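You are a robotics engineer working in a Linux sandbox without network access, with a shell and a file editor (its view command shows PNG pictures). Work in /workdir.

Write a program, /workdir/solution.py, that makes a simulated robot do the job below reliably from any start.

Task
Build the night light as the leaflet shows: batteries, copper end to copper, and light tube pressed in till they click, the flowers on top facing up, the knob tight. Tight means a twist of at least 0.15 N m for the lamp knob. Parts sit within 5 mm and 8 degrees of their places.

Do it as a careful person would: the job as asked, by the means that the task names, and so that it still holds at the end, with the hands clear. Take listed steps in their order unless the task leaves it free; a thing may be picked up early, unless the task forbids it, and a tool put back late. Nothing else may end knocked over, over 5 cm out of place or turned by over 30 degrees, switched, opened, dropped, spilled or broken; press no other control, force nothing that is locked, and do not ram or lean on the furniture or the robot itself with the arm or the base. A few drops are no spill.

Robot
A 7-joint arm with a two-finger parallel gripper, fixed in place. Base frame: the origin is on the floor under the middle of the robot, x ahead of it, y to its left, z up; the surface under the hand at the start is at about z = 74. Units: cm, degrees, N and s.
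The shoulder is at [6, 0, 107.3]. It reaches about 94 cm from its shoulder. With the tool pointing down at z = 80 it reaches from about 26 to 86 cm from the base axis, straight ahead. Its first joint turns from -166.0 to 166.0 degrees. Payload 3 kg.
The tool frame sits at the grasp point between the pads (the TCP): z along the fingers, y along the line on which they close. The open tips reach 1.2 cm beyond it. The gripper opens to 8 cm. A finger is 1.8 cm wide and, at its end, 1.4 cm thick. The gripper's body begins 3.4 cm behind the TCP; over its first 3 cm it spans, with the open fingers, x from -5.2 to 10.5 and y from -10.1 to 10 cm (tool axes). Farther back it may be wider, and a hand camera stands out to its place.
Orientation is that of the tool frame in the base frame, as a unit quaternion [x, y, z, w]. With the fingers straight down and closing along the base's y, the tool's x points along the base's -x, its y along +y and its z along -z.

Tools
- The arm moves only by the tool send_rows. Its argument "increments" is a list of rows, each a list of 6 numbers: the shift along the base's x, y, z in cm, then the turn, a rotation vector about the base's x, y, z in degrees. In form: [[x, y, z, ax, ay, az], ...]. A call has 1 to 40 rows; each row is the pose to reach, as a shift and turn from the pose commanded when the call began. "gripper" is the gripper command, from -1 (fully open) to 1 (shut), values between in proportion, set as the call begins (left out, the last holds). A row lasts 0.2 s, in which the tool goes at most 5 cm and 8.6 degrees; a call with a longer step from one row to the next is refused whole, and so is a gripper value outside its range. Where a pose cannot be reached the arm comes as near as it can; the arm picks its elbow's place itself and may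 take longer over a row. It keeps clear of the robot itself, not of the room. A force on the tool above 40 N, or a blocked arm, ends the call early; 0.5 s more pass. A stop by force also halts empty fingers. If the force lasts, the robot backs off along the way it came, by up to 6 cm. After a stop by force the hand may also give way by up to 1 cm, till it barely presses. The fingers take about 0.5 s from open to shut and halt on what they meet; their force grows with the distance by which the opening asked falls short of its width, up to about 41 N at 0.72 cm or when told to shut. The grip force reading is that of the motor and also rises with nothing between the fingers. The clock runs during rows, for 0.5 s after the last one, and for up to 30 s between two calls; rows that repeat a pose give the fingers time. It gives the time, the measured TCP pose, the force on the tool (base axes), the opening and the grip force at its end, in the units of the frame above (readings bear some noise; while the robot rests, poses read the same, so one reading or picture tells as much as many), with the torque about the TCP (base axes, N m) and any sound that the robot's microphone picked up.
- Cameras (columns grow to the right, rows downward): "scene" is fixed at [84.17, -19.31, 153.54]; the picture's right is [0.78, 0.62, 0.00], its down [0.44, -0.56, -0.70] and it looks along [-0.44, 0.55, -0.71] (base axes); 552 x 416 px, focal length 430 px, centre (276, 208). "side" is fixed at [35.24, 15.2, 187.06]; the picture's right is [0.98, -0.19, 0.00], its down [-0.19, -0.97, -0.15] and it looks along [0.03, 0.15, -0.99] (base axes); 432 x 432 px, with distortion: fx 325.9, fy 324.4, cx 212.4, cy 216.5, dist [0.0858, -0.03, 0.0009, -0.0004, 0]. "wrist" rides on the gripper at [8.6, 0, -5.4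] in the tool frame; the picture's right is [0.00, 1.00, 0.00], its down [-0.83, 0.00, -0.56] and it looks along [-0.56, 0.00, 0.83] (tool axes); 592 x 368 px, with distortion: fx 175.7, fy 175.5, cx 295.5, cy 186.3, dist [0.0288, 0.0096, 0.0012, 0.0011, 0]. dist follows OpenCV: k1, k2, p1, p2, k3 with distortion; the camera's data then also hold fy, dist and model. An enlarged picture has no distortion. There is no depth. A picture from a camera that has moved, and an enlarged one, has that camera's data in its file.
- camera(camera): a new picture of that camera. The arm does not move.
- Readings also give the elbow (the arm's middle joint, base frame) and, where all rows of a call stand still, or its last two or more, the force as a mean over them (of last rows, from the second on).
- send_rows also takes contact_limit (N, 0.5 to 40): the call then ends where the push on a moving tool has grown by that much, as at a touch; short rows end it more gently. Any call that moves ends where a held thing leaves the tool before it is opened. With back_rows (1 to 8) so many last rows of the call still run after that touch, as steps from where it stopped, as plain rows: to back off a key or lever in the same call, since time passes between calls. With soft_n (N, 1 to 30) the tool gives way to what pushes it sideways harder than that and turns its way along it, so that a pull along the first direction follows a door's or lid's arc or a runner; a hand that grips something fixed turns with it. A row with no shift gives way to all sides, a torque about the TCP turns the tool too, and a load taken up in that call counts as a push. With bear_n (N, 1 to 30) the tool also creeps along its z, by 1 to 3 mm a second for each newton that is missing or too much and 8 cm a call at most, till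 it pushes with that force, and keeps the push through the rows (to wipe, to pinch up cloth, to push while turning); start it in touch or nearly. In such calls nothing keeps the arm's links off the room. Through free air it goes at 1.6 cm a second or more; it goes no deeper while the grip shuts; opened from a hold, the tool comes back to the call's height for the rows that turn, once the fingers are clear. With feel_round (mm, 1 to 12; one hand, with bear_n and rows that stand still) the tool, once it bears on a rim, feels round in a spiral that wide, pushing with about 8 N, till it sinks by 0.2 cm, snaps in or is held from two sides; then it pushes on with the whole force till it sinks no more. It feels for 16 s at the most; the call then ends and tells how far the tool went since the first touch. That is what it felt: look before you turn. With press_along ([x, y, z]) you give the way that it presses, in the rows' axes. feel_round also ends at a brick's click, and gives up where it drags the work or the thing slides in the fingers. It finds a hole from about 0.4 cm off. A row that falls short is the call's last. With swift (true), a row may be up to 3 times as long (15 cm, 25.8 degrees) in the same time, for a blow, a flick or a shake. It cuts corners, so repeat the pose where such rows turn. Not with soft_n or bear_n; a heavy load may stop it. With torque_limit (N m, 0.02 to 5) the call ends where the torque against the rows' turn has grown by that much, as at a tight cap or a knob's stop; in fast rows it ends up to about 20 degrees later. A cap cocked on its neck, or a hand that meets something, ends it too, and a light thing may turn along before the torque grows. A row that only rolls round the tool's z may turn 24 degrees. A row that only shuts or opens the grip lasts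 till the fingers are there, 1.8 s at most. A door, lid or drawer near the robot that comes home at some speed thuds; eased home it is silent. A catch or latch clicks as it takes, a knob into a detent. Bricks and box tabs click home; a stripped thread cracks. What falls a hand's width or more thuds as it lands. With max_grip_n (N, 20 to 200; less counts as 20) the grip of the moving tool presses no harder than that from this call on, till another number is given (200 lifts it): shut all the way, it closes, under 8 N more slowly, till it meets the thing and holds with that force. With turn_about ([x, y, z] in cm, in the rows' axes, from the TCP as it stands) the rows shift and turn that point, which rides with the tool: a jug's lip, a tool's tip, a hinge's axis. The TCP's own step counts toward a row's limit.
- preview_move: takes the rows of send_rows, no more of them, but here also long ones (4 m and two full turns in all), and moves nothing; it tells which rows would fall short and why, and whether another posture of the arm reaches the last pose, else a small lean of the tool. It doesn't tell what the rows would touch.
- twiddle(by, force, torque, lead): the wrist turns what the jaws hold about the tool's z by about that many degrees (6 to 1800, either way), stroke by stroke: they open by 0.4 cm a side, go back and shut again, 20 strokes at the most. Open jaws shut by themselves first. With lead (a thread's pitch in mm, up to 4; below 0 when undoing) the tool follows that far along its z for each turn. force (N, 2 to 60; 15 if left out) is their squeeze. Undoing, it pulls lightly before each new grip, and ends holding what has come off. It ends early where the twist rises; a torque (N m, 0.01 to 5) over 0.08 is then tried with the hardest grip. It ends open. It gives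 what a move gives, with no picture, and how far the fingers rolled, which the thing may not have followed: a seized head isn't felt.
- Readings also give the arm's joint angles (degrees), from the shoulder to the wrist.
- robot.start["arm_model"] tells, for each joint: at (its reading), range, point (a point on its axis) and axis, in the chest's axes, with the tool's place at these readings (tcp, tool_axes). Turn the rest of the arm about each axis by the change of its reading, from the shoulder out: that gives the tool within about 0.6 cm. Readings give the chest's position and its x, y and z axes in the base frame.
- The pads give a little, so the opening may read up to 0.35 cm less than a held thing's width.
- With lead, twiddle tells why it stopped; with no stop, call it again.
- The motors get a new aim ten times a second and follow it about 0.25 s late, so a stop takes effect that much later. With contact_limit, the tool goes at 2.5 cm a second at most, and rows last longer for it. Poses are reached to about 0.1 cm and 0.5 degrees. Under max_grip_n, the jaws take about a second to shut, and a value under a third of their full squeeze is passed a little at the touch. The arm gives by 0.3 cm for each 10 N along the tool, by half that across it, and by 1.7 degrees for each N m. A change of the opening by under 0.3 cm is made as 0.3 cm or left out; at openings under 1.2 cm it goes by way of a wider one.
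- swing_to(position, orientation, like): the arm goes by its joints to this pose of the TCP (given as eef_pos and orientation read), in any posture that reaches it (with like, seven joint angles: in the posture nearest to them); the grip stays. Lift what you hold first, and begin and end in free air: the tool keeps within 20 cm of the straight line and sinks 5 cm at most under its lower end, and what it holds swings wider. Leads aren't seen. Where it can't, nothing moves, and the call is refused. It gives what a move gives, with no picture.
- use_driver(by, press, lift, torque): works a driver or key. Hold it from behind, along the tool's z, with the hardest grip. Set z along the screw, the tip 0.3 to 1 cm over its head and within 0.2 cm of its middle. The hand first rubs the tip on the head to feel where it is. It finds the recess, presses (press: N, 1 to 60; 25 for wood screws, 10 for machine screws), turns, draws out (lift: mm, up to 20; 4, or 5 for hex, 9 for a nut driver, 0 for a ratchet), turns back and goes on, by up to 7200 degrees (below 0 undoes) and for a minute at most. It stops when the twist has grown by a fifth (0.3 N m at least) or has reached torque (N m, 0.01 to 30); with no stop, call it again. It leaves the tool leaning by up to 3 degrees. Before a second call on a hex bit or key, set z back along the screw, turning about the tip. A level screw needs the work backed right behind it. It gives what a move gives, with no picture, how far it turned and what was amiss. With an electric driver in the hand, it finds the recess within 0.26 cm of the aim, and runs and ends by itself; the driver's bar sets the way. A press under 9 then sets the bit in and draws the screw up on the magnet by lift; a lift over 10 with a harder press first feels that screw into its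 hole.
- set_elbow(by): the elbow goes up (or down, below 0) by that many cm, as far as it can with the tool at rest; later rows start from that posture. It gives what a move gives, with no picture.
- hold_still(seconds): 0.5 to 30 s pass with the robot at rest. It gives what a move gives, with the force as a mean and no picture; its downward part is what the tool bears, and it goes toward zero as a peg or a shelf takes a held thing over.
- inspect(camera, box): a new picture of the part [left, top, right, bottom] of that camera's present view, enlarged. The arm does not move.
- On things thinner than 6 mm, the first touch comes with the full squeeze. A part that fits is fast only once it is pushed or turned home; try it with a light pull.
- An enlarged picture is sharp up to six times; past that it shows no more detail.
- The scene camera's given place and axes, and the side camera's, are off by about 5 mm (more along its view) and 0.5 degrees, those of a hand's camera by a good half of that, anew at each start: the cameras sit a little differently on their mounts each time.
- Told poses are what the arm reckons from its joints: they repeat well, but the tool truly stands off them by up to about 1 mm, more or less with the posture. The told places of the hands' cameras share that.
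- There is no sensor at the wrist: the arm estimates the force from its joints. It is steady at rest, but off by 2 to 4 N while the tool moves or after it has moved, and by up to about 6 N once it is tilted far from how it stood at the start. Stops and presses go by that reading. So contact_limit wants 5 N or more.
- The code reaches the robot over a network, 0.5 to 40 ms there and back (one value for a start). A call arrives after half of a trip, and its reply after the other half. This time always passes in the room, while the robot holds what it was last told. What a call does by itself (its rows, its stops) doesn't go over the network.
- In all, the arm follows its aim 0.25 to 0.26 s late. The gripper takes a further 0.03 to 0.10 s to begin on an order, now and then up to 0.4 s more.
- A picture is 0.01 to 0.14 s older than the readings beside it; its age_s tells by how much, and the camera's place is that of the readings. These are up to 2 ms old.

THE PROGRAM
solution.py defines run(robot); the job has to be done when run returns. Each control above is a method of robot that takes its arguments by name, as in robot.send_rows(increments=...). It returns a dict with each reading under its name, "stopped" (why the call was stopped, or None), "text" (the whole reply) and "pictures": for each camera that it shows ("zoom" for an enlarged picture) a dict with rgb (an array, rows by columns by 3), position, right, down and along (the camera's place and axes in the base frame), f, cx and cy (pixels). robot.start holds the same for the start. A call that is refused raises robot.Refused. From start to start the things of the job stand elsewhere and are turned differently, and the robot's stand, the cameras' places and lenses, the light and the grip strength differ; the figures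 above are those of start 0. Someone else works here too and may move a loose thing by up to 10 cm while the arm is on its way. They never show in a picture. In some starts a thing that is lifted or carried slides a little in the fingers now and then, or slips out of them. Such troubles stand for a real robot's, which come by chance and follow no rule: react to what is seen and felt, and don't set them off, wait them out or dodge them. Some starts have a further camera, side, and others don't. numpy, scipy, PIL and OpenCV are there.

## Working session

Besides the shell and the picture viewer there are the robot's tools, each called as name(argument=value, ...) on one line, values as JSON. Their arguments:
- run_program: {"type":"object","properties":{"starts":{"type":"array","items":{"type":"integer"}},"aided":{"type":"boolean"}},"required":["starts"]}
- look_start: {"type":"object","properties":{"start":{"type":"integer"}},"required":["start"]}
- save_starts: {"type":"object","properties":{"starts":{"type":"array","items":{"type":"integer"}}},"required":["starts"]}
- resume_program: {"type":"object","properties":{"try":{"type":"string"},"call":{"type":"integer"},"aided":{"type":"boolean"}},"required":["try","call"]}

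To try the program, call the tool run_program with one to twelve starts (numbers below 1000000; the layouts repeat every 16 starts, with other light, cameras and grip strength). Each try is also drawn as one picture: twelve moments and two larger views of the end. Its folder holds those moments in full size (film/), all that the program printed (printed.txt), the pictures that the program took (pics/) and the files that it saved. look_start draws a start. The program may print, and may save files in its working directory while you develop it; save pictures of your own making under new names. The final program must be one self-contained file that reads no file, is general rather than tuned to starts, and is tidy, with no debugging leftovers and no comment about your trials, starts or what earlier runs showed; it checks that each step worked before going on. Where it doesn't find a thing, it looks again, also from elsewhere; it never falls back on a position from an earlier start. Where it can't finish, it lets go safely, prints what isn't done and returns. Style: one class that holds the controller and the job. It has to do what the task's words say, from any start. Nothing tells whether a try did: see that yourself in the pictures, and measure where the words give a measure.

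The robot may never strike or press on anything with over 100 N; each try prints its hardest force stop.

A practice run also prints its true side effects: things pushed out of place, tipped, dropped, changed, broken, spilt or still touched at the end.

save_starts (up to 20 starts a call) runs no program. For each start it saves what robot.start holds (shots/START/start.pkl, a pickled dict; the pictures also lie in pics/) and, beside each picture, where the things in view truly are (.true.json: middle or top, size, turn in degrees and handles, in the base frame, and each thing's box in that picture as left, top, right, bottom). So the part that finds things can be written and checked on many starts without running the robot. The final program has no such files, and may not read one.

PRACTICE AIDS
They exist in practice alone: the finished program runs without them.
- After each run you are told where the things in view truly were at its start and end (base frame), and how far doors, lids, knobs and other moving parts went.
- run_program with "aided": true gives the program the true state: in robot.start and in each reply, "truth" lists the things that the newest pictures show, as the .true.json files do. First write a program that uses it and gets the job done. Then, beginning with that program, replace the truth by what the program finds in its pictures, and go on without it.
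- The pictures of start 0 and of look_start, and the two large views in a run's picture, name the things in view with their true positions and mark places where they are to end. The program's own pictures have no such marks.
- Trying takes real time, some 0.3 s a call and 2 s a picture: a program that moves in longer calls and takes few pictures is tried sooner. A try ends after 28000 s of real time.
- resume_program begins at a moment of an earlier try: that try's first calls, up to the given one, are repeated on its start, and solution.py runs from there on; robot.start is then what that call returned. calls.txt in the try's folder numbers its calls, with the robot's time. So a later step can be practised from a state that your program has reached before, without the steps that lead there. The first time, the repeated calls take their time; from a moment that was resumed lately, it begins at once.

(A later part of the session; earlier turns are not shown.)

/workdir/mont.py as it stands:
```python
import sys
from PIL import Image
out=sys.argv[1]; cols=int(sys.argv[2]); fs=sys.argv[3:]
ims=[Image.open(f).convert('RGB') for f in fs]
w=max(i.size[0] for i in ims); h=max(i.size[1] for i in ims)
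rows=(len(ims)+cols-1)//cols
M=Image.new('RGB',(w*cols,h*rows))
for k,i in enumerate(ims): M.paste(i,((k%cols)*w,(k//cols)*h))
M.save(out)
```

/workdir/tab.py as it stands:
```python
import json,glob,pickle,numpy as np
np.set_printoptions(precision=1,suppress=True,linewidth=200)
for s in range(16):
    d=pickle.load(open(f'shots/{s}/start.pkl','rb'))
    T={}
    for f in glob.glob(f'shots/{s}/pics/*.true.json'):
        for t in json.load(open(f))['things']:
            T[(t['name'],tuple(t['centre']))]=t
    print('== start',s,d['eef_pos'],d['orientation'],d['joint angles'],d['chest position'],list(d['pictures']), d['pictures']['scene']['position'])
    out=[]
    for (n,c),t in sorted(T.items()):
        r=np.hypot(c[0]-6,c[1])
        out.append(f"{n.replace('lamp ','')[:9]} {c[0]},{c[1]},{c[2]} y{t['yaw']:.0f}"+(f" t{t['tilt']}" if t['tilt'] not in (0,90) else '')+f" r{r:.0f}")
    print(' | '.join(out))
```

View /workdir/a.png

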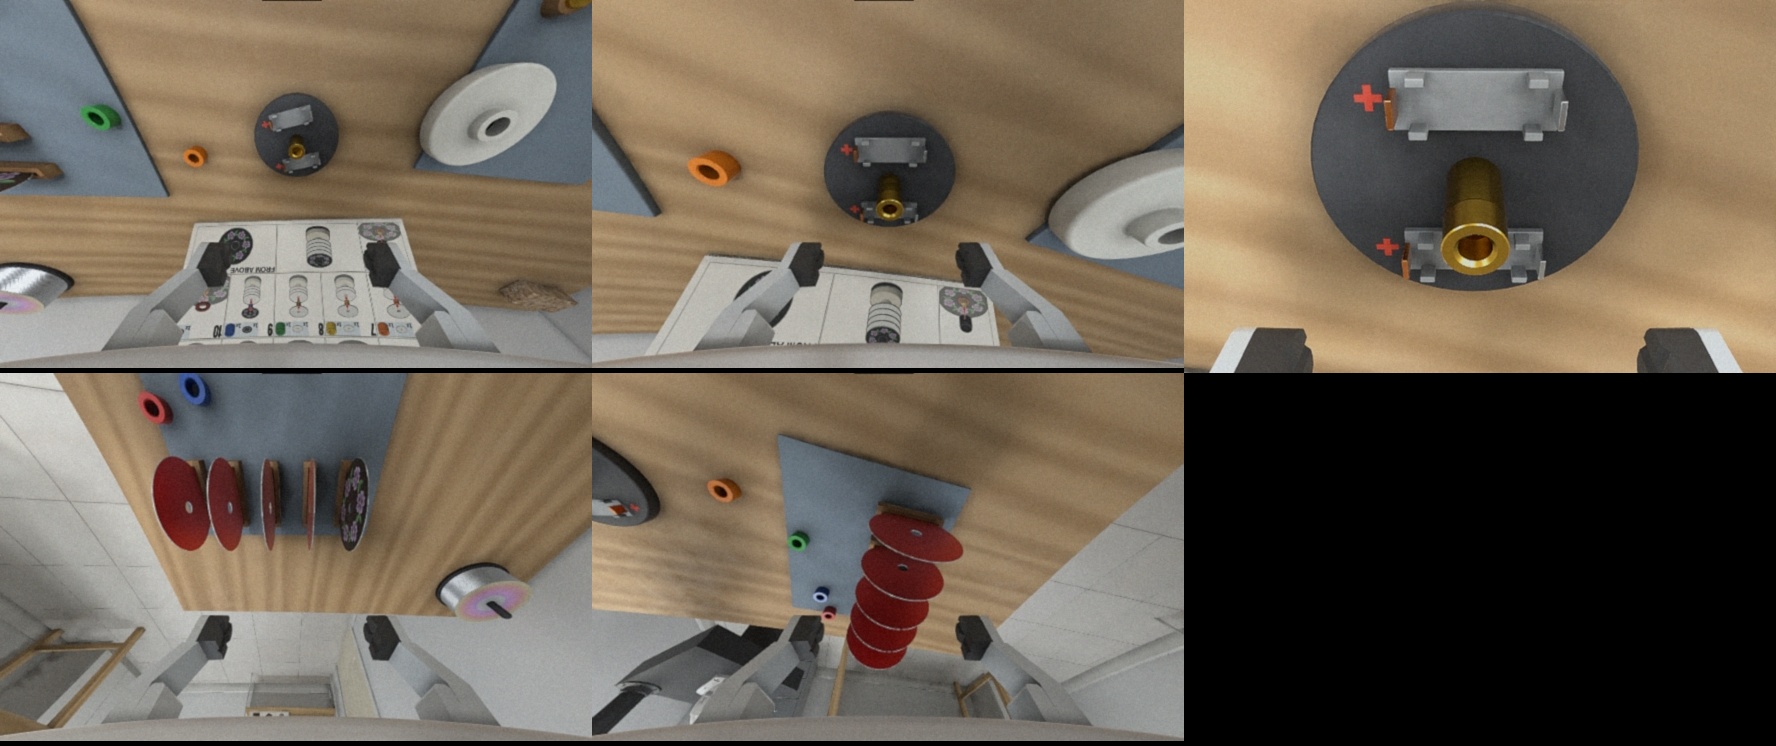

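```bash
cd /workdir
cat > dev0.py <<'E'
import numpy as np, pickle, time
from scipy.spatial.transform import Rotation as Rot
def down(yaw): return Rot.from_euler('z',yaw,degrees=True)*Rot.from_quat([0,1,0,0])
class D:
    def __init__(s,robot): s.robot=robot; s.r=robot.start; s.shots=[]
    @property
    def p(s): return np.array(s.r['eef_pos'])
    @property
    def R(s): return Rot.from_quat(s.r['orientation'])
    def go(s,p,R=None,**kw):
        R=R or s.R
        d=np.array(p)-s.p; w=np.degrees((R*s.R.inv()).as_rotvec())
        n=int(max(np.linalg.norm(d)/4.5,np.linalg.norm(w)/8,1))+1
        s.r=s.robot.send_rows(increments=[list(np.r_[d,w]*(k+1)/n) for k in range(n)],**kw)
        if s.r['stopped'] or 'reach' in s.r['text']: print(s.r['text'])
    def pic(s,cam,box=None,tag=''):
        q=s.robot.camera(camera=cam) if box is None else s.robot.inspect(camera=cam,box=[float(b) for b in box])
        P=dict(list(q['pictures'].values())[0]); P.update(tag=tag,cam=cam,read={k:v for k,v in s.r.items() if k not in('pictures','arm_model')},truth=q.get('truth'))
        s.shots.append(P); return P
    def zoom(s,cam,pt,half,tag=''):
        c=dict(s.robot.start['pictures'][cam]); H,W=c['rgb'].shape[:2]
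        if cam=='wrist':
            M=s.R.as_matrix(); c['position']=s.p+M@[8.6,0,-5.4]; c['right']=M[:,1]; c['down']=M@[-.8264,0,-.5631]; c['along']=M@[-.5631,0,.8264]
        d=np.array(pt)-c['position']; z=d@c['along']; u=c['cx']+c['f']*(d@c['right'])/z; v=c['cy']+c['f']*(d@c['down'])/z
        h=max(half*c['f']/z,H/12); w=h*W/H
        u=np.clip(u,w,W-w); v=np.clip(v,h,H-h)
        return s.pic(cam,[u-w,v-h,u+w,v+h],tag)
    def save(s): pickle.dump(s.shots,open('shots.pkl','wb'))
E
cat > solution.py <<'E'
import sys; sys.path.insert(0,'/workdir')
from dev0 import *
def run(robot):
    d=D(robot); c=robot.start['pictures']['scene']
    P=np.array([55,10,108.]); v=P-c['position']; v/=np.linalg.norm(v)
    az=np.degrees(np.arctan2(v[1],v[0])); el=np.degrees(np.arcsin(-v[2])); print(az,el)
    d.go(P,down(20))
    for name,R in (('x-',down(az)*Rot.from_euler('y',-el,degrees=True)),('y',down(az-90)*Rot.from_euler('x',el,degrees=True)),('x+',down(az-180)*Rot.from_euler('y',el,degrees=True))):
        cand=[R, ]
        M=R.as_matrix(); print(name,M.T@v)
        if abs(M[:,2]@v)>0.1:
            R={'x-':down(az)*Rot.from_euler('y',el,degrees=True),'y':down(az-90)*Rot.from_euler('x',-el,degrees=True),'x+':down(az-180)*Rot.from_euler('y',-el,degrees=True)}[name]
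        try: d.r=robot.swing_to(position=list(P),orientation=list(R.as_quat()))
        except robot.Refused as e: print(e); continue
        print(d.r['text'])
        d.zoom('scene',P-10*d.R.as_matrix()[:,2],18,name)
        d.zoom('scene',P-1*d.R.as_matrix()[:,2],5,name)
    d.save()
E
```

```text
(no output)
```

run_program(starts=[0])

```text
start 0: the program ran to its end; ended at 9 s after 10 calls; force stops 0; side effects: none; picture: runs/005_start0/film.png
truly, at the start (base frame, cm): lamp foot middle [46.0, 50.6, 76.7], turned -118.0 degrees; battery cover middle [27.0, 64.3, 76.7], turned 143.0 degrees; red ring middle [55.2, 15.3, 75.7], turned 160.0 degrees; mirror disc middle [64.7, 10.0, 81.2], turned -44.0 degrees; orange ring middle [59.4, 42.2, 74.9], turned 59.0 degrees; mirror disc middle [68.6, 14.1, 81.2], turned -44.0 degrees; yellow ring middle [60.2, 7.7, 75.4], turned 100.0 degrees; mirror disc middle [72.5, 18.1, 81.2], turned -44.0 degrees; green ring middle [62.7, 31.6, 75.7], turned 0.0 degrees; mirror disc middle [76.4, 22.1, 81.2], turned -44.0 degrees; blue ring middle [57.6, 20.6, 75.7], turned 24.0 degrees; violet flower disc middle [80.3, 26.2, 81.2], turned -44.0 degrees; fibre washer middle [10.5, 64.2, 75.9], turned -49.0 degrees; lamp battery middle [3.9, 63.1, 75.5], turned -20.0 degrees; lamp battery middle [7.4, 69.3, 75.5], turned -89.0 degrees; light tube middle [18.6, 57.3, 81.3], turned -49.0 degrees
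truly, at the end (base frame, cm): lamp foot middle [46.0, 50.6, 76.7], turned -118.0 degrees; battery cover middle [27.0, 64.3, 76.7], turned 143.0 degrees; red ring middle [55.2, 15.3, 75.7], turned 160.0 degrees; mirror disc middle [64.7, 10.0, 81.2], turned -44.0 degrees; orange ring middle [59.4, 42.2, 74.9], turned 59.0 degrees; mirror disc middle [68.6, 14.1, 81.2], turned -44.0 degrees; yellow ring middle [60.2, 7.7, 75.4], turned 100.0 degrees; mirror disc middle [72.5, 18.1, 81.2], turned -44.0 degrees; green ring middle [62.7, 31.6, 75.7], turned 0.0 degrees; mirror disc middle [76.4, 22.1, 81.2], turned -44.0 degrees; blue ring middle [57.6, 20.6, 75.7], turned 24.0 degrees; violet flower disc middle [80.3, 26.2, 81.2], turned -44.0 degrees; fibre washer middle [10.5, 64.2, 75.9], turned -49.0 degrees; lamp battery middle [3.9, 63.1, 75.5], turned -20.0 degrees; lamp battery middle [7.4, 69.3, 75.5], turned -89.0 degrees; light tube middle [18.6, 57.3, 81.3], turned -49.0 degrees
134.86283526320224 47.75958396699372
x- [ 9.61787505e-02 -3.77925197e-17  9.95364078e-01]
time: 3.8
eef_pos: [54.96, 10.05, 108.04]
orientation: [0.846, -0.348, 0.375, 0.154]
force: [-0.4, -2.7, 0.1]
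wrist_torque: [0.31, -0.23, -0.16]
width: 8.0
finger_force: 0.0
joint angles: [25.8, -14.2, -3.4, 140.5, -62.3, 51.5, -72.6]
elbow: [6.39, -0.28, 140.0]
chest position: [-0.01, -0.02, 107.28]
chest axes: [[1.0, 0.0, 0.0], [0.0, 1.0, 0.0], [0.0, 0.0, 1.0]]
y [ 1.77186316e-17  1.00000000e+00 -4.71462490e-17]
time: 6.6
eef_pos: [55.0, 10.05, 107.99]
orientation: [-0.349, 0.845, -0.375, 0.154]
force: [-0.4, -2.9, 0.6]
wrist_torque: [0.33, -0.07, 0.02]
width: 8.0
finger_force: 0.0
joint angles: [-39.4, -28.3, 57.1, 143.6, -34.5, 34.2, 0.0]
elbow: [1.9, 12.31, 137.3]
chest position: [-0.01, -0.03, 107.28]
chest axes: [[1.0, 0.0, 0.0], [0.0, 1.0, 0.0001], [0.0, -0.0001, 1.0]]
x+ [-9.61787505e-02  3.77925197e-17  9.95364078e-01]
time: 8.9
eef_pos: [54.99, 9.98, 107.97]
orientation: [0.352, 0.844, -0.154, 0.374]
force: [-1.4, -2.2, 0.2]
wrist_torque: [0.24, -0.11, 0.08]
width: 8.0
finger_force: 0.1
joint angles: [-54.1, -48.7, 72.4, 145.6, 6.8, 28.6, 60.7]
elbow: [-0.61, 22.5, 129.99]
chest position: [-0.0, 0.0, 107.28]
chest axes: [[1.0, 0.0, -0.0001], [0.0, 1.0, -0.0002], [0.0001, 0.0002, 1.0]]
```

```bash
cd /workdir; cat > grid.py <<'E'
import pickle,numpy as np,cv2
from scipy.spatial.transform import Rotation as Rot
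S=pickle.load(open('runs/005_start0/shots.pkl','rb'))
tiles=[]
for P in S:
    R=Rot.from_quat(P['read']['orientation']).as_matrix(); p=np.array(P['read']['eef_pos'])
    ax=0 if P['tag']=='y' else 1
    big=P['f']<2000
    half=16 if big else 6; n=560; s=2*half/n
    a=(np.arange(n)-n/2)*s; z=(np.arange(n)-n/2)*s+(-10 if big else -1)
    A,Z=np.meshgrid(a,z)
    X=p+A[...,None]*R[:,ax]+Z[...,None]*R[:,2]-P['position']
    d=X@P['along']; u=P['cx']+P['f']*(X@P['right'])/d-.5; v=P['cy']+P['f']*(X@P['down'])/d-.5
    im=cv2.remap(P['rgb'],u.astype('f4'),v.astype('f4'),cv2.INTER_LINEAR)
    st=2 if big else 1
    for k in range(-30,30,st):
        x=int((k-a[0])/s); y=int((k-z[0])/s)
        o=im.copy(); cv2.line(o,(x,0),(x,n),(0,0,255),1); cv2.line(o,(0,y),(n,y),(0,0,255),1); im=cv2.addWeighted(im,.7,o,.3,0)
        cv2.putText(im,str(k),(x,12),0,.35,(255,0,0)); cv2.putText(im,str(k),(0,y),0,.35,(255,0,0))
    tiles.append(im)
cv2.imwrite('a.png',np.vstack([np.hstack(tiles[0::2]),np.hstack(tiles[1::2])])[...,::-1])
E
python3 grid.py
```

```text
(no output)
```

View /workdir/a.png

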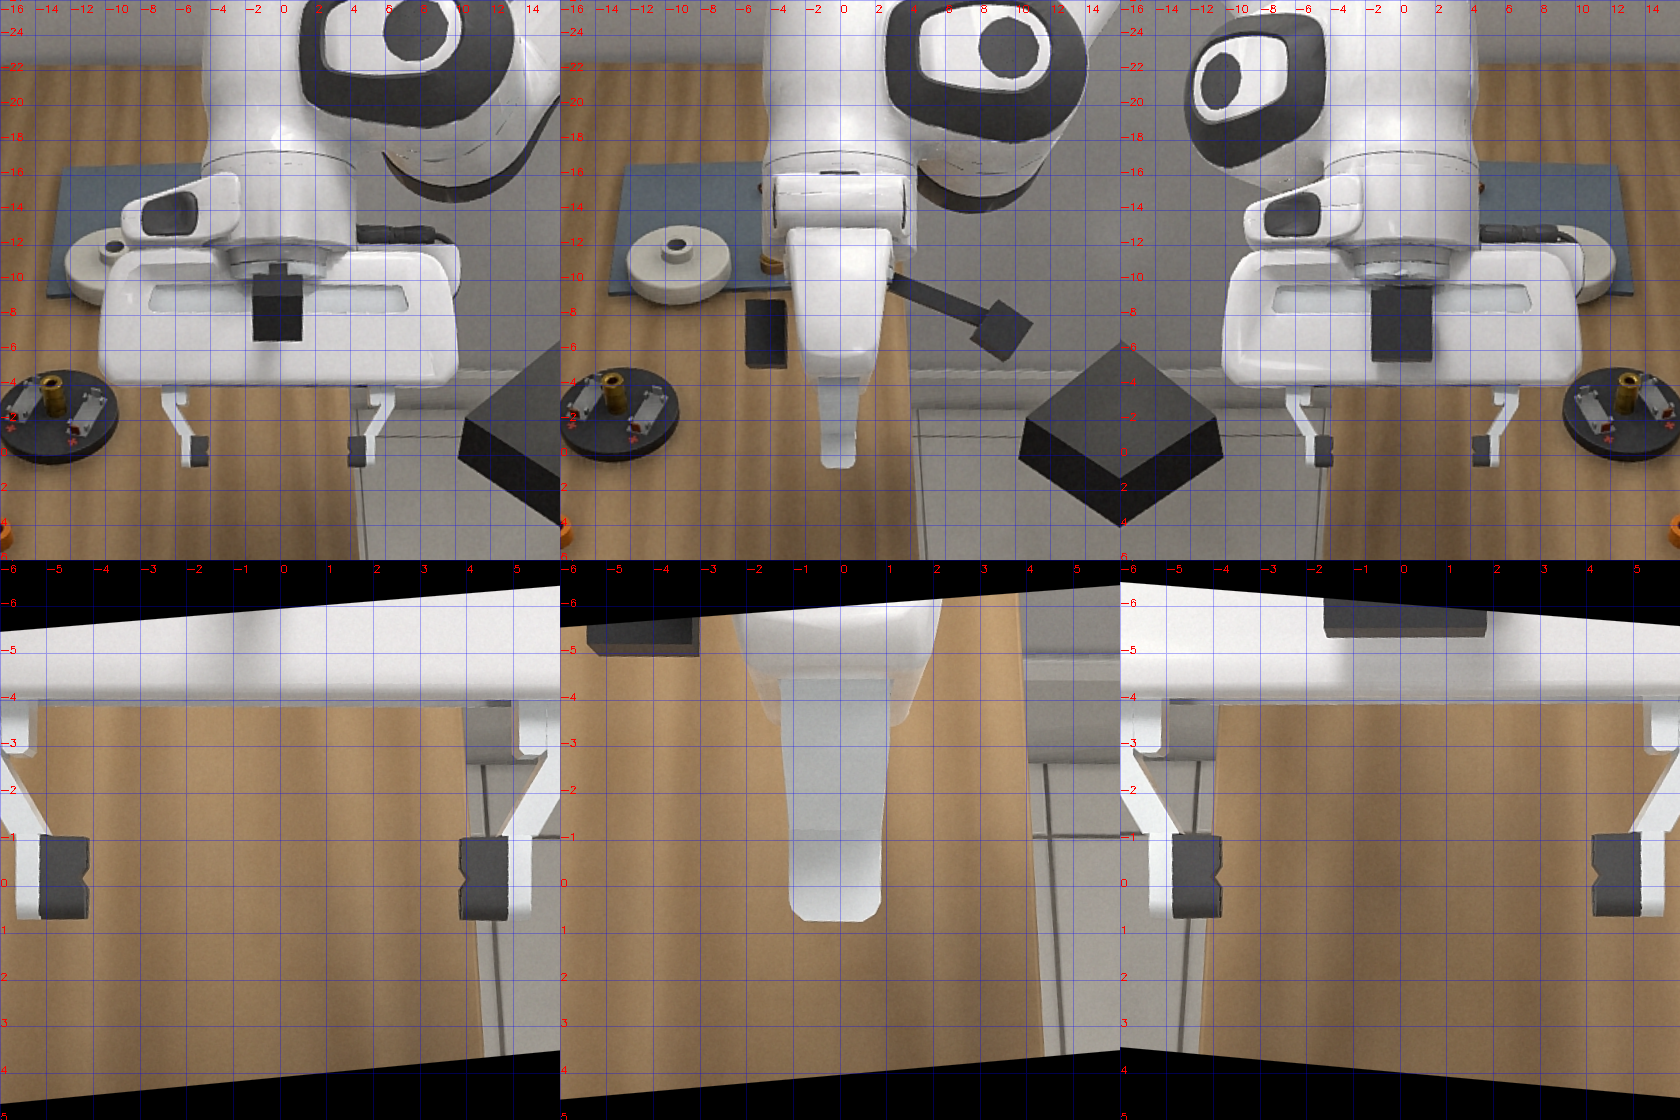

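```bash
cd /workdir
cat > solution.py <<'E'
import sys; sys.path.insert(0,'/workdir')
from dev0 import *
def run(robot):
    d=D(robot); T={t['name']:t for t in robot.start['truth']}
    d.pic('wrist',[181,205,411,348],'fingers')
    d.pic('wrist',[160,228,259,290],'fingerL')
    d.pic('wrist',[332,228,431,290],'fingerR')
    f=T['lamp foot']; c=np.array(f['centre']); az=np.degrees(np.arctan2(c[1],c[0]-6))
    d.go([*d.p[:2],102]); d.go([*c[:2],102],down(az)); d.go([*c[:2],92])
    for rel,z in ((-90,92),(-90,84),(0,84),(0,92),(45,92),(90,92),(90,84),(180,84)):
        d.go([*c[:2],z],down(az+rel))
        d.zoom('wrist',c,6.5,'foot')
        if z<90: d.zoom('wrist',[*c[:2],79.0],2,'socket')
    d.save()
E
```

```text
(no output)
```

run_program(starts=[0,3,5,7], aided=true)

```text
start 0: the program ran to its end; ended at 22 s after 26 calls; force stops 0; side effects: none; picture: runs/006_start0/film.png
truly, at the start (base frame, cm): lamp foot middle [46.0, 50.6, 76.7], turned -118.0 degrees; battery cover middle [27.0, 64.3, 76.7], turned 143.0 degrees; red ring middle [55.2, 15.3, 75.7], turned 160.0 degrees; mirror disc middle [64.7, 10.0, 81.2], turned -44.0 degrees; orange ring middle [59.4, 42.2, 74.9], turned 59.0 degrees; mirror disc middle [68.6, 14.1, 81.2], turned -44.0 degrees; yellow ring middle [60.2, 7.7, 75.4], turned 100.0 degrees; mirror disc middle [72.5, 18.1, 81.2], turned -44.0 degrees; green ring middle [62.7, 31.6, 75.7], turned 0.0 degrees; mirror disc middle [76.4, 22.1, 81.2], turned -44.0 degrees; blue ring middle [57.6, 20.6, 75.7], turned 24.0 degrees; violet flower disc middle [80.3, 26.2, 81.2], turned -44.0 degrees; fibre washer middle [10.5, 64.2, 75.9], turned -49.0 degrees; lamp battery middle [3.9, 63.1, 75.5],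 turned -20.0 degrees; lamp battery middle [7.4, 69.3, 75.5], turned -89.0 degrees; light tube middle [18.6, 57.3, 81.3], turned -49.0 degrees
truly, at the end (base frame, cm): lamp foot middle [46.0, 50.6, 76.7], turned -118.0 degrees; battery cover middle [27.0, 64.3, 76.7], turned 143.0 degrees; red ring middle [55.2, 15.3, 75.7], turned 160.0 degrees; mirror disc middle [64.7, 10.0, 81.2], turned -44.0 degrees; orange ring middle [59.4, 42.2, 74.9], turned 59.0 degrees; mirror disc middle [68.6, 14.1, 81.2], turned -44.0 degrees; yellow ring middle [60.2, 7.7, 75.4], turned 100.0 degrees; mirror disc middle [72.5, 18.1, 81.2], turned -44.0 degrees; green ring middle [62.7, 31.6, 75.7], turned 0.0 degrees; mirror disc middle [76.4, 22.1, 81.2], turned -44.0 degrees; blue ring middle [57.6, 20.6, 75.7], turned 24.0 degrees; violet flower disc middle [80.3, 26.2, 81.2], turned -44.0 degrees; fibre washer middle [10.5, 64.2, 75.9], turned -49.0 degrees; lamp battery middle [3.9, 63.1, 75.5], turned -20.0 degrees; lamp battery middle [7.4, 69.3, 75.5], turned -89.0 degrees; light tube middle [18.6, 57.3, 81.3], turned -49.0 degrees

start 3: the program ran to its end; ended at 20 s after 26 calls; force stops 0; side effects: none; picture: runs/006_start3/film.png
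truly, at the start (base frame, cm): lamp foot middle [49.2, 37.4, 76.7], turned 54.0 degrees; battery cover middle [13.3, 73.6, 76.7], turned 29.0 degrees; red ring middle [50.2, 7.3, 75.7], turned -168.0 degrees; mirror disc middle [57.5, 0.9, 81.2], turned -45.0 degrees; orange ring middle [76.4, 25.9, 74.9], turned -54.0 degrees; mirror disc middle [61.5, 4.8, 81.2], turned -45.0 degrees; yellow ring middle [42.8, 11.3, 75.7], turned 105.0 degrees; mirror disc middle [65.5, 8.7, 81.2], turned -45.0 degrees; green ring middle [51.9, 18.7, 75.7], turned 99.0 degrees; mirror disc middle [69.4, 12.7, 81.2], turned -45.0 degrees; blue ring middle [56.3, -3.2, 75.7], turned 43.0 degrees; violet flower disc middle [73.4, 16.6, 81.2], turned -45.0 degrees; fibre washer middle [12.0, 60.7, 75.9], turned -46.0 degrees; lamp battery middle [12.4, 44.0, 75.5], turned 119.0 degrees; lamp battery middle [25.5, 56.3, 75.5], turned 91.0 degrees; light tube middle [20.3, 54.2, 81.3], turned -46.0 degrees
truly, at the end (base frame, cm): lamp foot middle [49.2, 37.4, 76.7], turned 54.0 degrees; battery cover middle [13.3, 73.6, 76.7], turned 29.0 degrees; red ring middle [50.2, 7.3, 75.7], turned -168.0 degrees; mirror disc middle [57.5, 0.9, 81.2], turned -45.0 degrees; orange ring middle [76.4, 25.9, 74.9], turned -54.0 degrees; mirror disc middle [61.5, 4.8, 81.2], turned -45.0 degrees; yellow ring middle [42.8, 11.3, 75.7], turned 105.0 degrees; mirror disc middle [65.5, 8.7, 81.2], turned -45.0 degrees; green ring middle [51.9, 18.7, 75.7], turned 99.0 degrees; mirror disc middle [69.4, 12.7, 81.2], turned -45.0 degrees; blue ring middle [56.3, -3.2, 75.7], turned 43.0 degrees; violet flower disc middle [73.4, 16.6, 81.2], turned -45.0 degrees; fibre washer middle [12.0, 60.7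, 75.9], turned -46.0 degrees; lamp battery middle [12.4, 44.0, 75.5], turned 119.0 degrees; lamp battery middle [25.5, 56.3, 75.5], turned 91.0 degrees; light tube middle [20.3, 54.2, 81.3], turned -46.0 degrees

start 5: the program ran to its end; ended at 20 s after 26 calls; force stops 0; side effects: none; picture: runs/006_start5/film.png
truly, at the start (base frame, cm): lamp foot middle [48.2, 46.4, 76.7], turned -1.0 degrees; battery cover middle [21.8, 82.3, 76.7], turned 86.0 degrees; red ring middle [56.0, 23.2, 75.7], turned 103.0 degrees; mirror disc middle [66.1, 7.8, 81.2], turned -40.0 degrees; orange ring middle [73.1, 34.4, 75.7], turned -40.0 degrees; mirror disc middle [69.7, 12.0, 81.2], turned -40.0 degrees; yellow ring middle [65.3, 32.8, 75.7], turned 101.0 degrees; mirror disc middle [73.4, 16.3, 81.2], turned -40.0 degrees; green ring middle [63.9, 22.0, 75.7], turned -139.0 degrees; mirror disc middle [77.0, 20.6, 81.2], turned -40.0 degrees; blue ring middle [58.2, 9.4, 75.7], turned 80.0 degrees; violet flower disc middle [80.6, 24.8, 81.2], turned -40.0 degrees; fibre washer middle [16.5, 65.5, 75.9], turned -48.0 degrees; lamp battery middle [12.8, 63.5, 75.5], turned 35.0 degrees; lamp battery middle [7.5, 69.2, 75.5], turned 102.0 degrees; light tube middle [24.6, 58.6, 81.3], turned -48.0 degrees
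truly, at the end (base frame, cm): lamp foot middle [48.2, 46.4, 76.7], turned -1.0 degrees; battery cover middle [21.8, 82.3, 76.7], turned 86.0 degrees; red ring middle [56.0, 23.2, 75.7], turned 103.0 degrees; mirror disc middle [66.1, 7.8, 81.2], turned -40.0 degrees; orange ring middle [73.1, 34.4, 75.7], turned -40.0 degrees; mirror disc middle [69.7, 12.0, 81.2], turned -40.0 degrees; yellow ring middle [65.3, 32.8, 75.7], turned 101.0 degrees; mirror disc middle [73.4, 16.3, 81.2], turned -40.0 degrees; green ring middle [63.9, 22.0, 75.7], turned -139.0 degrees; mirror disc middle [77.0, 20.6, 81.2], turned -40.0 degrees; blue ring middle [58.2, 9.4, 75.7], turned 80.0 degrees; violet flower disc middle [80.6, 24.8, 81.2], turned -40.0 degrees; fibre washer middle [16.5, 65.5, 75.9], turned -48.0 degrees; lamp battery middle [12.8, 63.5, 75.5], turned 35.0 degrees; lamp battery middle [7.5, 69.2, 75.5], turned 102.0 degrees; light tube middle [24.6, 58.6, 81.3], turned -48.0 degrees

start 7: the program ran to its end; ended at 19 s after 26 calls; force stops 0; side effects: none; picture: runs/006_start7/film.png
truly, at the start (base frame, cm): lamp foot middle [50.1, 39.7, 76.7], turned -98.0 degrees; battery cover middle [27.8, 73.7, 76.5], turned -41.0 degrees; red ring middle [70.1, -8.3, 75.7], turned -7.0 degrees; mirror disc middle [67.7, -1.3, 81.2], turned -45.0 degrees; orange ring middle [76.8, 33.1, 74.9], turned -48.0 degrees; mirror disc middle [71.6, 2.7, 81.2], turned -45.0 degrees; yellow ring middle [62.6, 8.5, 75.7], turned 19.0 degrees; mirror disc middle [75.6, 6.7, 81.2], turned -45.0 degrees; green ring middle [71.1, 17.5, 75.7], turned 20.0 degrees; mirror disc middle [79.6, 10.6, 81.2], turned -45.0 degrees; blue ring middle [53.1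, 10.0, 75.7], turned -172.0 degrees; violet flower disc middle [83.5, 14.6, 81.2], turned -45.0 degrees; fibre washer middle [22.3, 53.3, 75.9], turned -48.0 degrees; lamp battery middle [19.8, 62.4, 75.5], turned 58.0 degrees; lamp battery middle [43.9, 47.4, 74.7], turned 129.0 degrees; light tube middle [30.5, 46.5, 81.3], turned -48.0 degrees
truly, at the end (base frame, cm): lamp foot middle [50.1, 39.7, 76.7], turned -98.0 degrees; battery cover middle [27.8, 73.7, 76.5], turned -41.0 degrees; red ring middle [70.1, -8.3, 75.7], turned -7.0 degrees; mirror disc middle [67.7, -1.3, 81.2], turned -45.0 degrees; orange ring middle [76.8, 33.1, 74.9], turned -48.0 degrees; mirror disc middle [71.6, 2.7, 81.2], turned -45.0 degrees; yellow ring middle [62.6, 8.5, 75.7], turned 19.0 degrees; mirror disc middle [75.6, 6.7, 81.2], turned -45.0 degrees; green ring middle [71.1, 17.5, 75.7], turned 20.0 degrees; mirror disc middle [79.6, 10.6, 81.2], turned -45.0 degrees; blue ring middle [53.1, 10.0, 75.7], turned -172.0 degrees; violet flower disc middle [83.5, 14.6, 81.2], turned -45.0 degrees; fibre washer middle [22.3, 53.3, 75.9], turned -48.0 degrees; lamp battery middle [19.8, 62.4, 75.5], turned 58.0 degrees; lamp battery middle [43.9, 47.4, 74.7], turned 129.0 degrees; light tube middle [30.5, 46.5, 81.3], turned -48.0 degrees
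```

```bash
cd /workdir; ls -l --time-style=full-iso runs/*/shots.pkl
```

```text
-rw-r--r-- 1 agent agent  4138847 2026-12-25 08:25:47.746169433 +0000 runs/005_start0/shots.pkl
-rw-r--r-- 1 agent agent 10007581 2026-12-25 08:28:14.246174482 +0000 runs/006_start0/shots.pkl
-rw-r--r-- 1 agent agent 10007548 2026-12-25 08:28:12.462174420 +0000 runs/006_start3/shots.pkl
-rw-r--r-- 1 agent agent 10007546 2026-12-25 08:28:14.062174475 +0000 runs/006_start5/shots.pkl
-rw-r--r-- 1 agent agent 10007580 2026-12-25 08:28:12.030174405 +0000 runs/006_start7/shots.pkl
```

```bash
cd /workdir; cat > show.py <<'E'
import sys,pickle,numpy as np,cv2
def tile(ims,cols,out='a.png',scale=1):
    h=max(i.shape[0] for i in ims); w=max(i.shape[1] for i in ims); rows=-(-len(ims)//cols)
    M=np.zeros((rows*h,cols*w,3),'u1')
    for k,i in enumerate(ims): M[k//cols*h:k//cols*h+i.shape[0],k%cols*w:k%cols*w+i.shape[1]]=i
    if scale!=1: M=cv2.resize(M,None,fx=scale,fy=scale,interpolation=cv2.INTER_AREA)
    cv2.imwrite(out,M[...,::-1])
E
python3 - <<'E'
from show import *
ims=[]
for s in (0,3,5):
    S=pickle.load(open(f'runs/006_start{s}/shots.pkl','rb'))
    ims+=[S[0]['rgb'],S[1]['rgb'],S[[5,4,7][(0,3,5).index(s)]]['rgb']]
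tile(ims,3)
E
```

```text
(no output)
```

View /workdir/a.png

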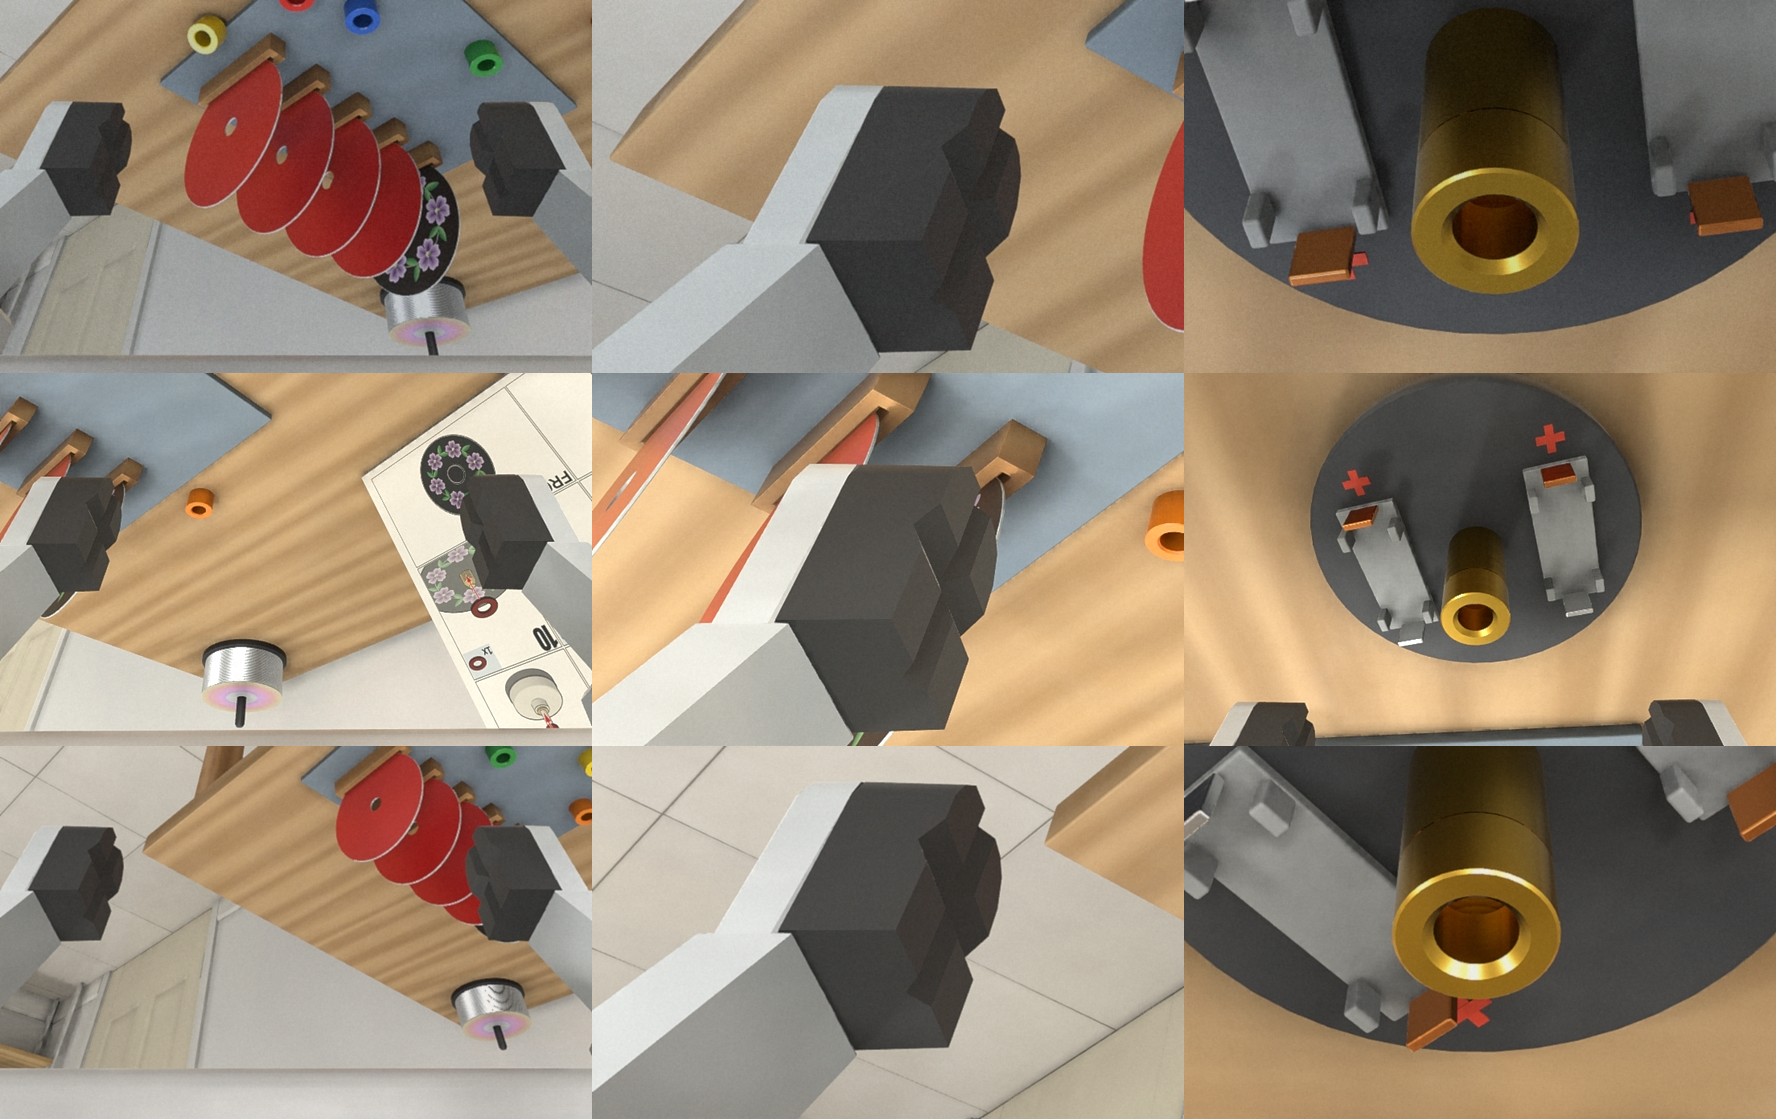

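```bash
cd /workdir; cat > cal0.py <<'E'
import pickle,numpy as np,cv2
from scipy.spatial.transform import Rotation as Rot
from scipy.optimize import least_squares
from show import tile
np.set_printoptions(precision=3,suppress=True,linewidth=200)
for s in range(16):
    d=pickle.load(open(f'shots/{s}/start.pkl','rb')); c=d['pictures']['wrist']
    R=Rot.from_quat(d['orientation']).as_matrix()
    print(s,R.T@(c['position']-d['eef_pos']),R.T@c['along'],R.T@c['right'],c['f'],c['cx'],c['cy'],d['pictures']['scene']['f'],'dist' in d['pictures']['scene'])
E
python3 cal0.py
```

```text
0 [ 8.63  0.07 -5.42] [-0.563 -0.     0.826] [0.001 1.    0.001] 175.7 295.5 186.3 430.4 False
1 [ 8.7  -0.01 -5.44] [-0.562  0.001  0.828] [ 0.001  1.    -0.   ] 175.7 295.5 186.3 571.5 False
2 [ 8.67 -0.05 -5.47] [-0.562  0.001  0.827] [0.001 1.    0.   ] 175.7 295.5 186.3 464.2 False
3 [ 8.66  0.09 -5.43] [-0.562 -0.002  0.827] [-0.     1.     0.002] 175.7 295.5 186.3 482.9 False
4 [ 8.699 -0.003 -5.437] [-0.562  0.     0.827] [-0.001  1.    -0.001] 175.7 295.5 186.3 382.3 False
5 [ 8.61  0.05 -5.44] [-0.562 -0.002  0.827] [-0.001  1.     0.002] 175.7 295.5 186.3 436.2 False
6 [ 8.55   0.063 -5.44 ] [-0.562 -0.     0.827] [0.001 1.    0.001] 175.7 295.5 186.3 464.4 False
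7 [ 8.661  0.07  -5.433] [-0.562 -0.     0.827] [-0.  1.  0.] 175.7 295.5 186.3 437.3 False
8 [ 8.619  0.063 -5.447] [-0.562  0.001  0.827] [ 0.002  1.    -0.   ] 175.7 295.5 186.3 462.3 False
9 [ 8.58 -0.11 -5.46] [-0.563  0.002  0.827] [ 0.002  1.    -0.002] 175.7 295.5 186.3 571.5 False
10 [ 8.6   -0.078 -5.45 ] [-0.562 -0.002  0.827] [0.001 1.    0.002] 175.7 295.5 186.3 571.5 False
11 [ 8.55  0.09 -5.44] [-0.562 -0.001  0.827] [-0.001  1.     0.001] 175.7 295.5 186.3 426.4 False
12 [ 8.7   0.03 -5.43] [-0.562 -0.001  0.827] [-0.     1.     0.001] 175.7 295.5 186.3 437.2 False
13 [ 8.54  -0.021 -5.44 ] [-0.563 -0.002  0.826] [-0.002  1.     0.002] 175.7 295.5 186.3 571.5 False
14 [ 8.57   0.049 -5.41 ] [-0.562 -0.001  0.827] [-0.002  1.    -0.   ] 175.7 295.5 186.3 428.8 False
15 [ 8.611 -0.077 -5.423] [-0.563 -0.001  0.826] [0.    1.    0.001] 175.7 295.5 186.3 412.6 False
```

```bash
cd /workdir; python3 - <<'E'
import pickle,numpy as np
from scipy.spatial.transform import Rotation as Rot
np.set_printoptions(precision=3,suppress=True,linewidth=200)
for s in (0,3):
  for c in pickle.load(open(f'runs/006_start{s}/shots.pkl','rb')):
    d=c['read']; R=Rot.from_quat(d['orientation']).as_matrix()
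    print(s,c['tag'],d['eef_pos'],c['position'],R.T@(c['position']-d['eef_pos']),R.T@c['along'],R.T@c['right'],c['age_s'])
E
```

```text
0 fingers [41.73, 15.33, 98.56] [ 33.1   15.4  103.98] [ 8.63  0.07 -5.42] [-0.563 -0.     0.826] [0.    1.    0.001] 0.056
0 fingerL [41.73, 15.33, 98.56] [ 33.1   15.4  103.98] [ 8.63  0.07 -5.42] [-0.563 -0.     0.826] [0.    1.    0.001] 0.05
0 fingerR [41.73, 15.33, 98.56] [ 33.1   15.4  103.98] [ 8.63  0.07 -5.42] [-0.563 -0.     0.826] [0.    1.    0.001] 0.043
0 foot [46.01, 50.69, 92.03] [39.23 56.11 97.49] [ 8.687  0.018 -5.449] [-0.562 -0.001  0.827] [0.002 1.    0.002] 0.054
0 foot [45.99, 50.57, 84.0] [39.24 55.95 89.44] [ 8.642  0.054 -5.424] [-0.563 -0.001  0.826] [0.    1.    0.001] 0.041
0 socket [45.99, 50.57, 84.0] [39.22 55.93 89.41] [ 8.645  0.026 -5.394] [-0.563 -0.001  0.826] [0.    1.    0.002] 0.024
0 foot [45.94, 50.61, 83.99] [40.61 43.9  89.43] [ 8.574  0.029 -5.433] [-0.562  0.     0.827] [ 0.  1. -0.] 0.043
0 socket [45.94, 50.61, 83.99] [40.6  43.9  89.43] [ 8.58   0.037 -5.433] [-0.562 -0.     0.827] [-0.  1. -0.] 0.037
0 foot [46.13, 50.55, 91.97] [40.72 43.89 97.41] [ 8.575  0.064 -5.448] [-0.562  0.002  0.827] [ 0.003  1.    -0.001] 0.037
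0 foot [45.95, 50.6, 92.0] [46.94 42.1  97.39] [ 8.549  0.023 -5.404] [-0.562 -0.     0.827] [0.001 1.    0.001] 0.056
0 foot [45.96, 50.66, 92.1] [52.73 45.42 97.56] [ 8.575 -0.058 -5.438] [-0.561  0.002  0.828] [ 0.002  1.    -0.001] 0.042
0 foot [46.0, 50.63, 83.89] [52.72 45.36 89.35] [ 8.554 -0.02  -5.438] [-0.562  0.002  0.827] [ 0.     1.    -0.002] 0.052
0 socket [46.0, 50.63, 83.89] [52.72 45.35 89.35] [ 8.56  -0.012 -5.438] [-0.562  0.002  0.827] [ 0.     1.    -0.002] 0.046
0 foot [46.02, 50.54, 84.09] [51.34 57.37 89.5 ] [ 8.648 -0.055 -5.425] [-0.563  0.     0.826] [0.001 1.    0.   ] 0.032
0 socket [46.02, 50.54, 84.09] [51.35 57.37 89.49] [ 8.654 -0.047 -5.415] [-0.563 -0.     0.826] [0. 1. 0.] 0.048
3 fingers [42.92, 35.91, 99.61] [ 34.25  35.99 105.03] [ 8.67  0.08 -5.42] [-0.562 -0.002  0.827] [0.    1.    0.002] 0.023
3 fingerL [42.92, 35.91, 99.61] [ 34.25  35.99 105.03] [ 8.67  0.08 -5.42] [-0.562 -0.002  0.827] [0.    1.    0.002] 0.02
3 fingerR [42.92, 35.91, 99.61] [ 34.25  35.99 105.03] [ 8.67  0.08 -5.42] [-0.562 -0.002  0.827] [0.    1.    0.002] 0.026
3 foot [49.12, 37.39, 91.92] [43.45 43.96 97.38] [ 8.678  0.027 -5.46 ] [-0.563 -0.002  0.826] [-0.002  1.     0.001] 0.04
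3 foot [49.24, 37.49, 84.06] [43.54 44.02 89.49] [ 8.668 -0.022 -5.43 ] [-0.563 -0.001  0.826] [0.    1.    0.002] 0.034
3 socket [49.24, 37.49, 84.06] [43.53 44.01 89.48] [ 8.667 -0.036 -5.42 ] [-0.563 -0.001  0.826] [0.    1.    0.002] 0.02
3 foot [49.24, 37.28, 84.0] [42.64 31.68 89.42] [ 8.639  0.08  -5.447] [-0.561 -0.002  0.828] [-0.001  1.     0.002] 0.049
3 socket [49.24, 37.28, 84.0] [42.64 31.69 89.42] [ 8.632  0.088 -5.447] [-0.561 -0.003  0.828] [-0.001  1.     0.002] 0.022
3 foot [49.12, 37.44, 92.0] [42.54 31.83 97.43] [ 8.65   0.051 -5.424] [-0.562 -0.001  0.827] [-0.     1.     0.001] 0.049
3 foot [49.29, 37.39, 92.01] [48.64 28.82 97.45] [ 8.596  0.037 -5.438] [-0.561  0.001  0.828] [ 0.001  1.    -0.001] 0.023
3 foot [49.16, 37.45, 91.96] [54.8  31.02 97.41] [ 8.563  0.007 -5.434] [-0.561 -0.     0.828] [-0.002  1.    -0.001] 0.028
3 foot [49.15, 37.36, 84.05] [54.67 30.83 89.5 ] [ 8.56   0.033 -5.434] [-0.562  0.     0.827] [ 0.  1. -0.] 0.045
3 socket [49.15, 37.36, 84.05] [54.67 30.83 89.5 ] [ 8.56   0.033 -5.434] [-0.561  0.     0.827] [ 0.001  1.    -0.   ] 0.032
3 foot [49.25, 37.41, 83.92] [55.72 43.11 89.32] [ 8.609 -0.056 -5.422] [-0.564  0.002  0.826] [ 0.001  1.    -0.002] 0.044
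3 socket [49.25, 37.41, 83.92] [55.72 43.11 89.32] [ 8.609 -0.056 -5.422] [-0.564  0.002  0.826] [ 0.001  1.    -0.002] 0.04
```

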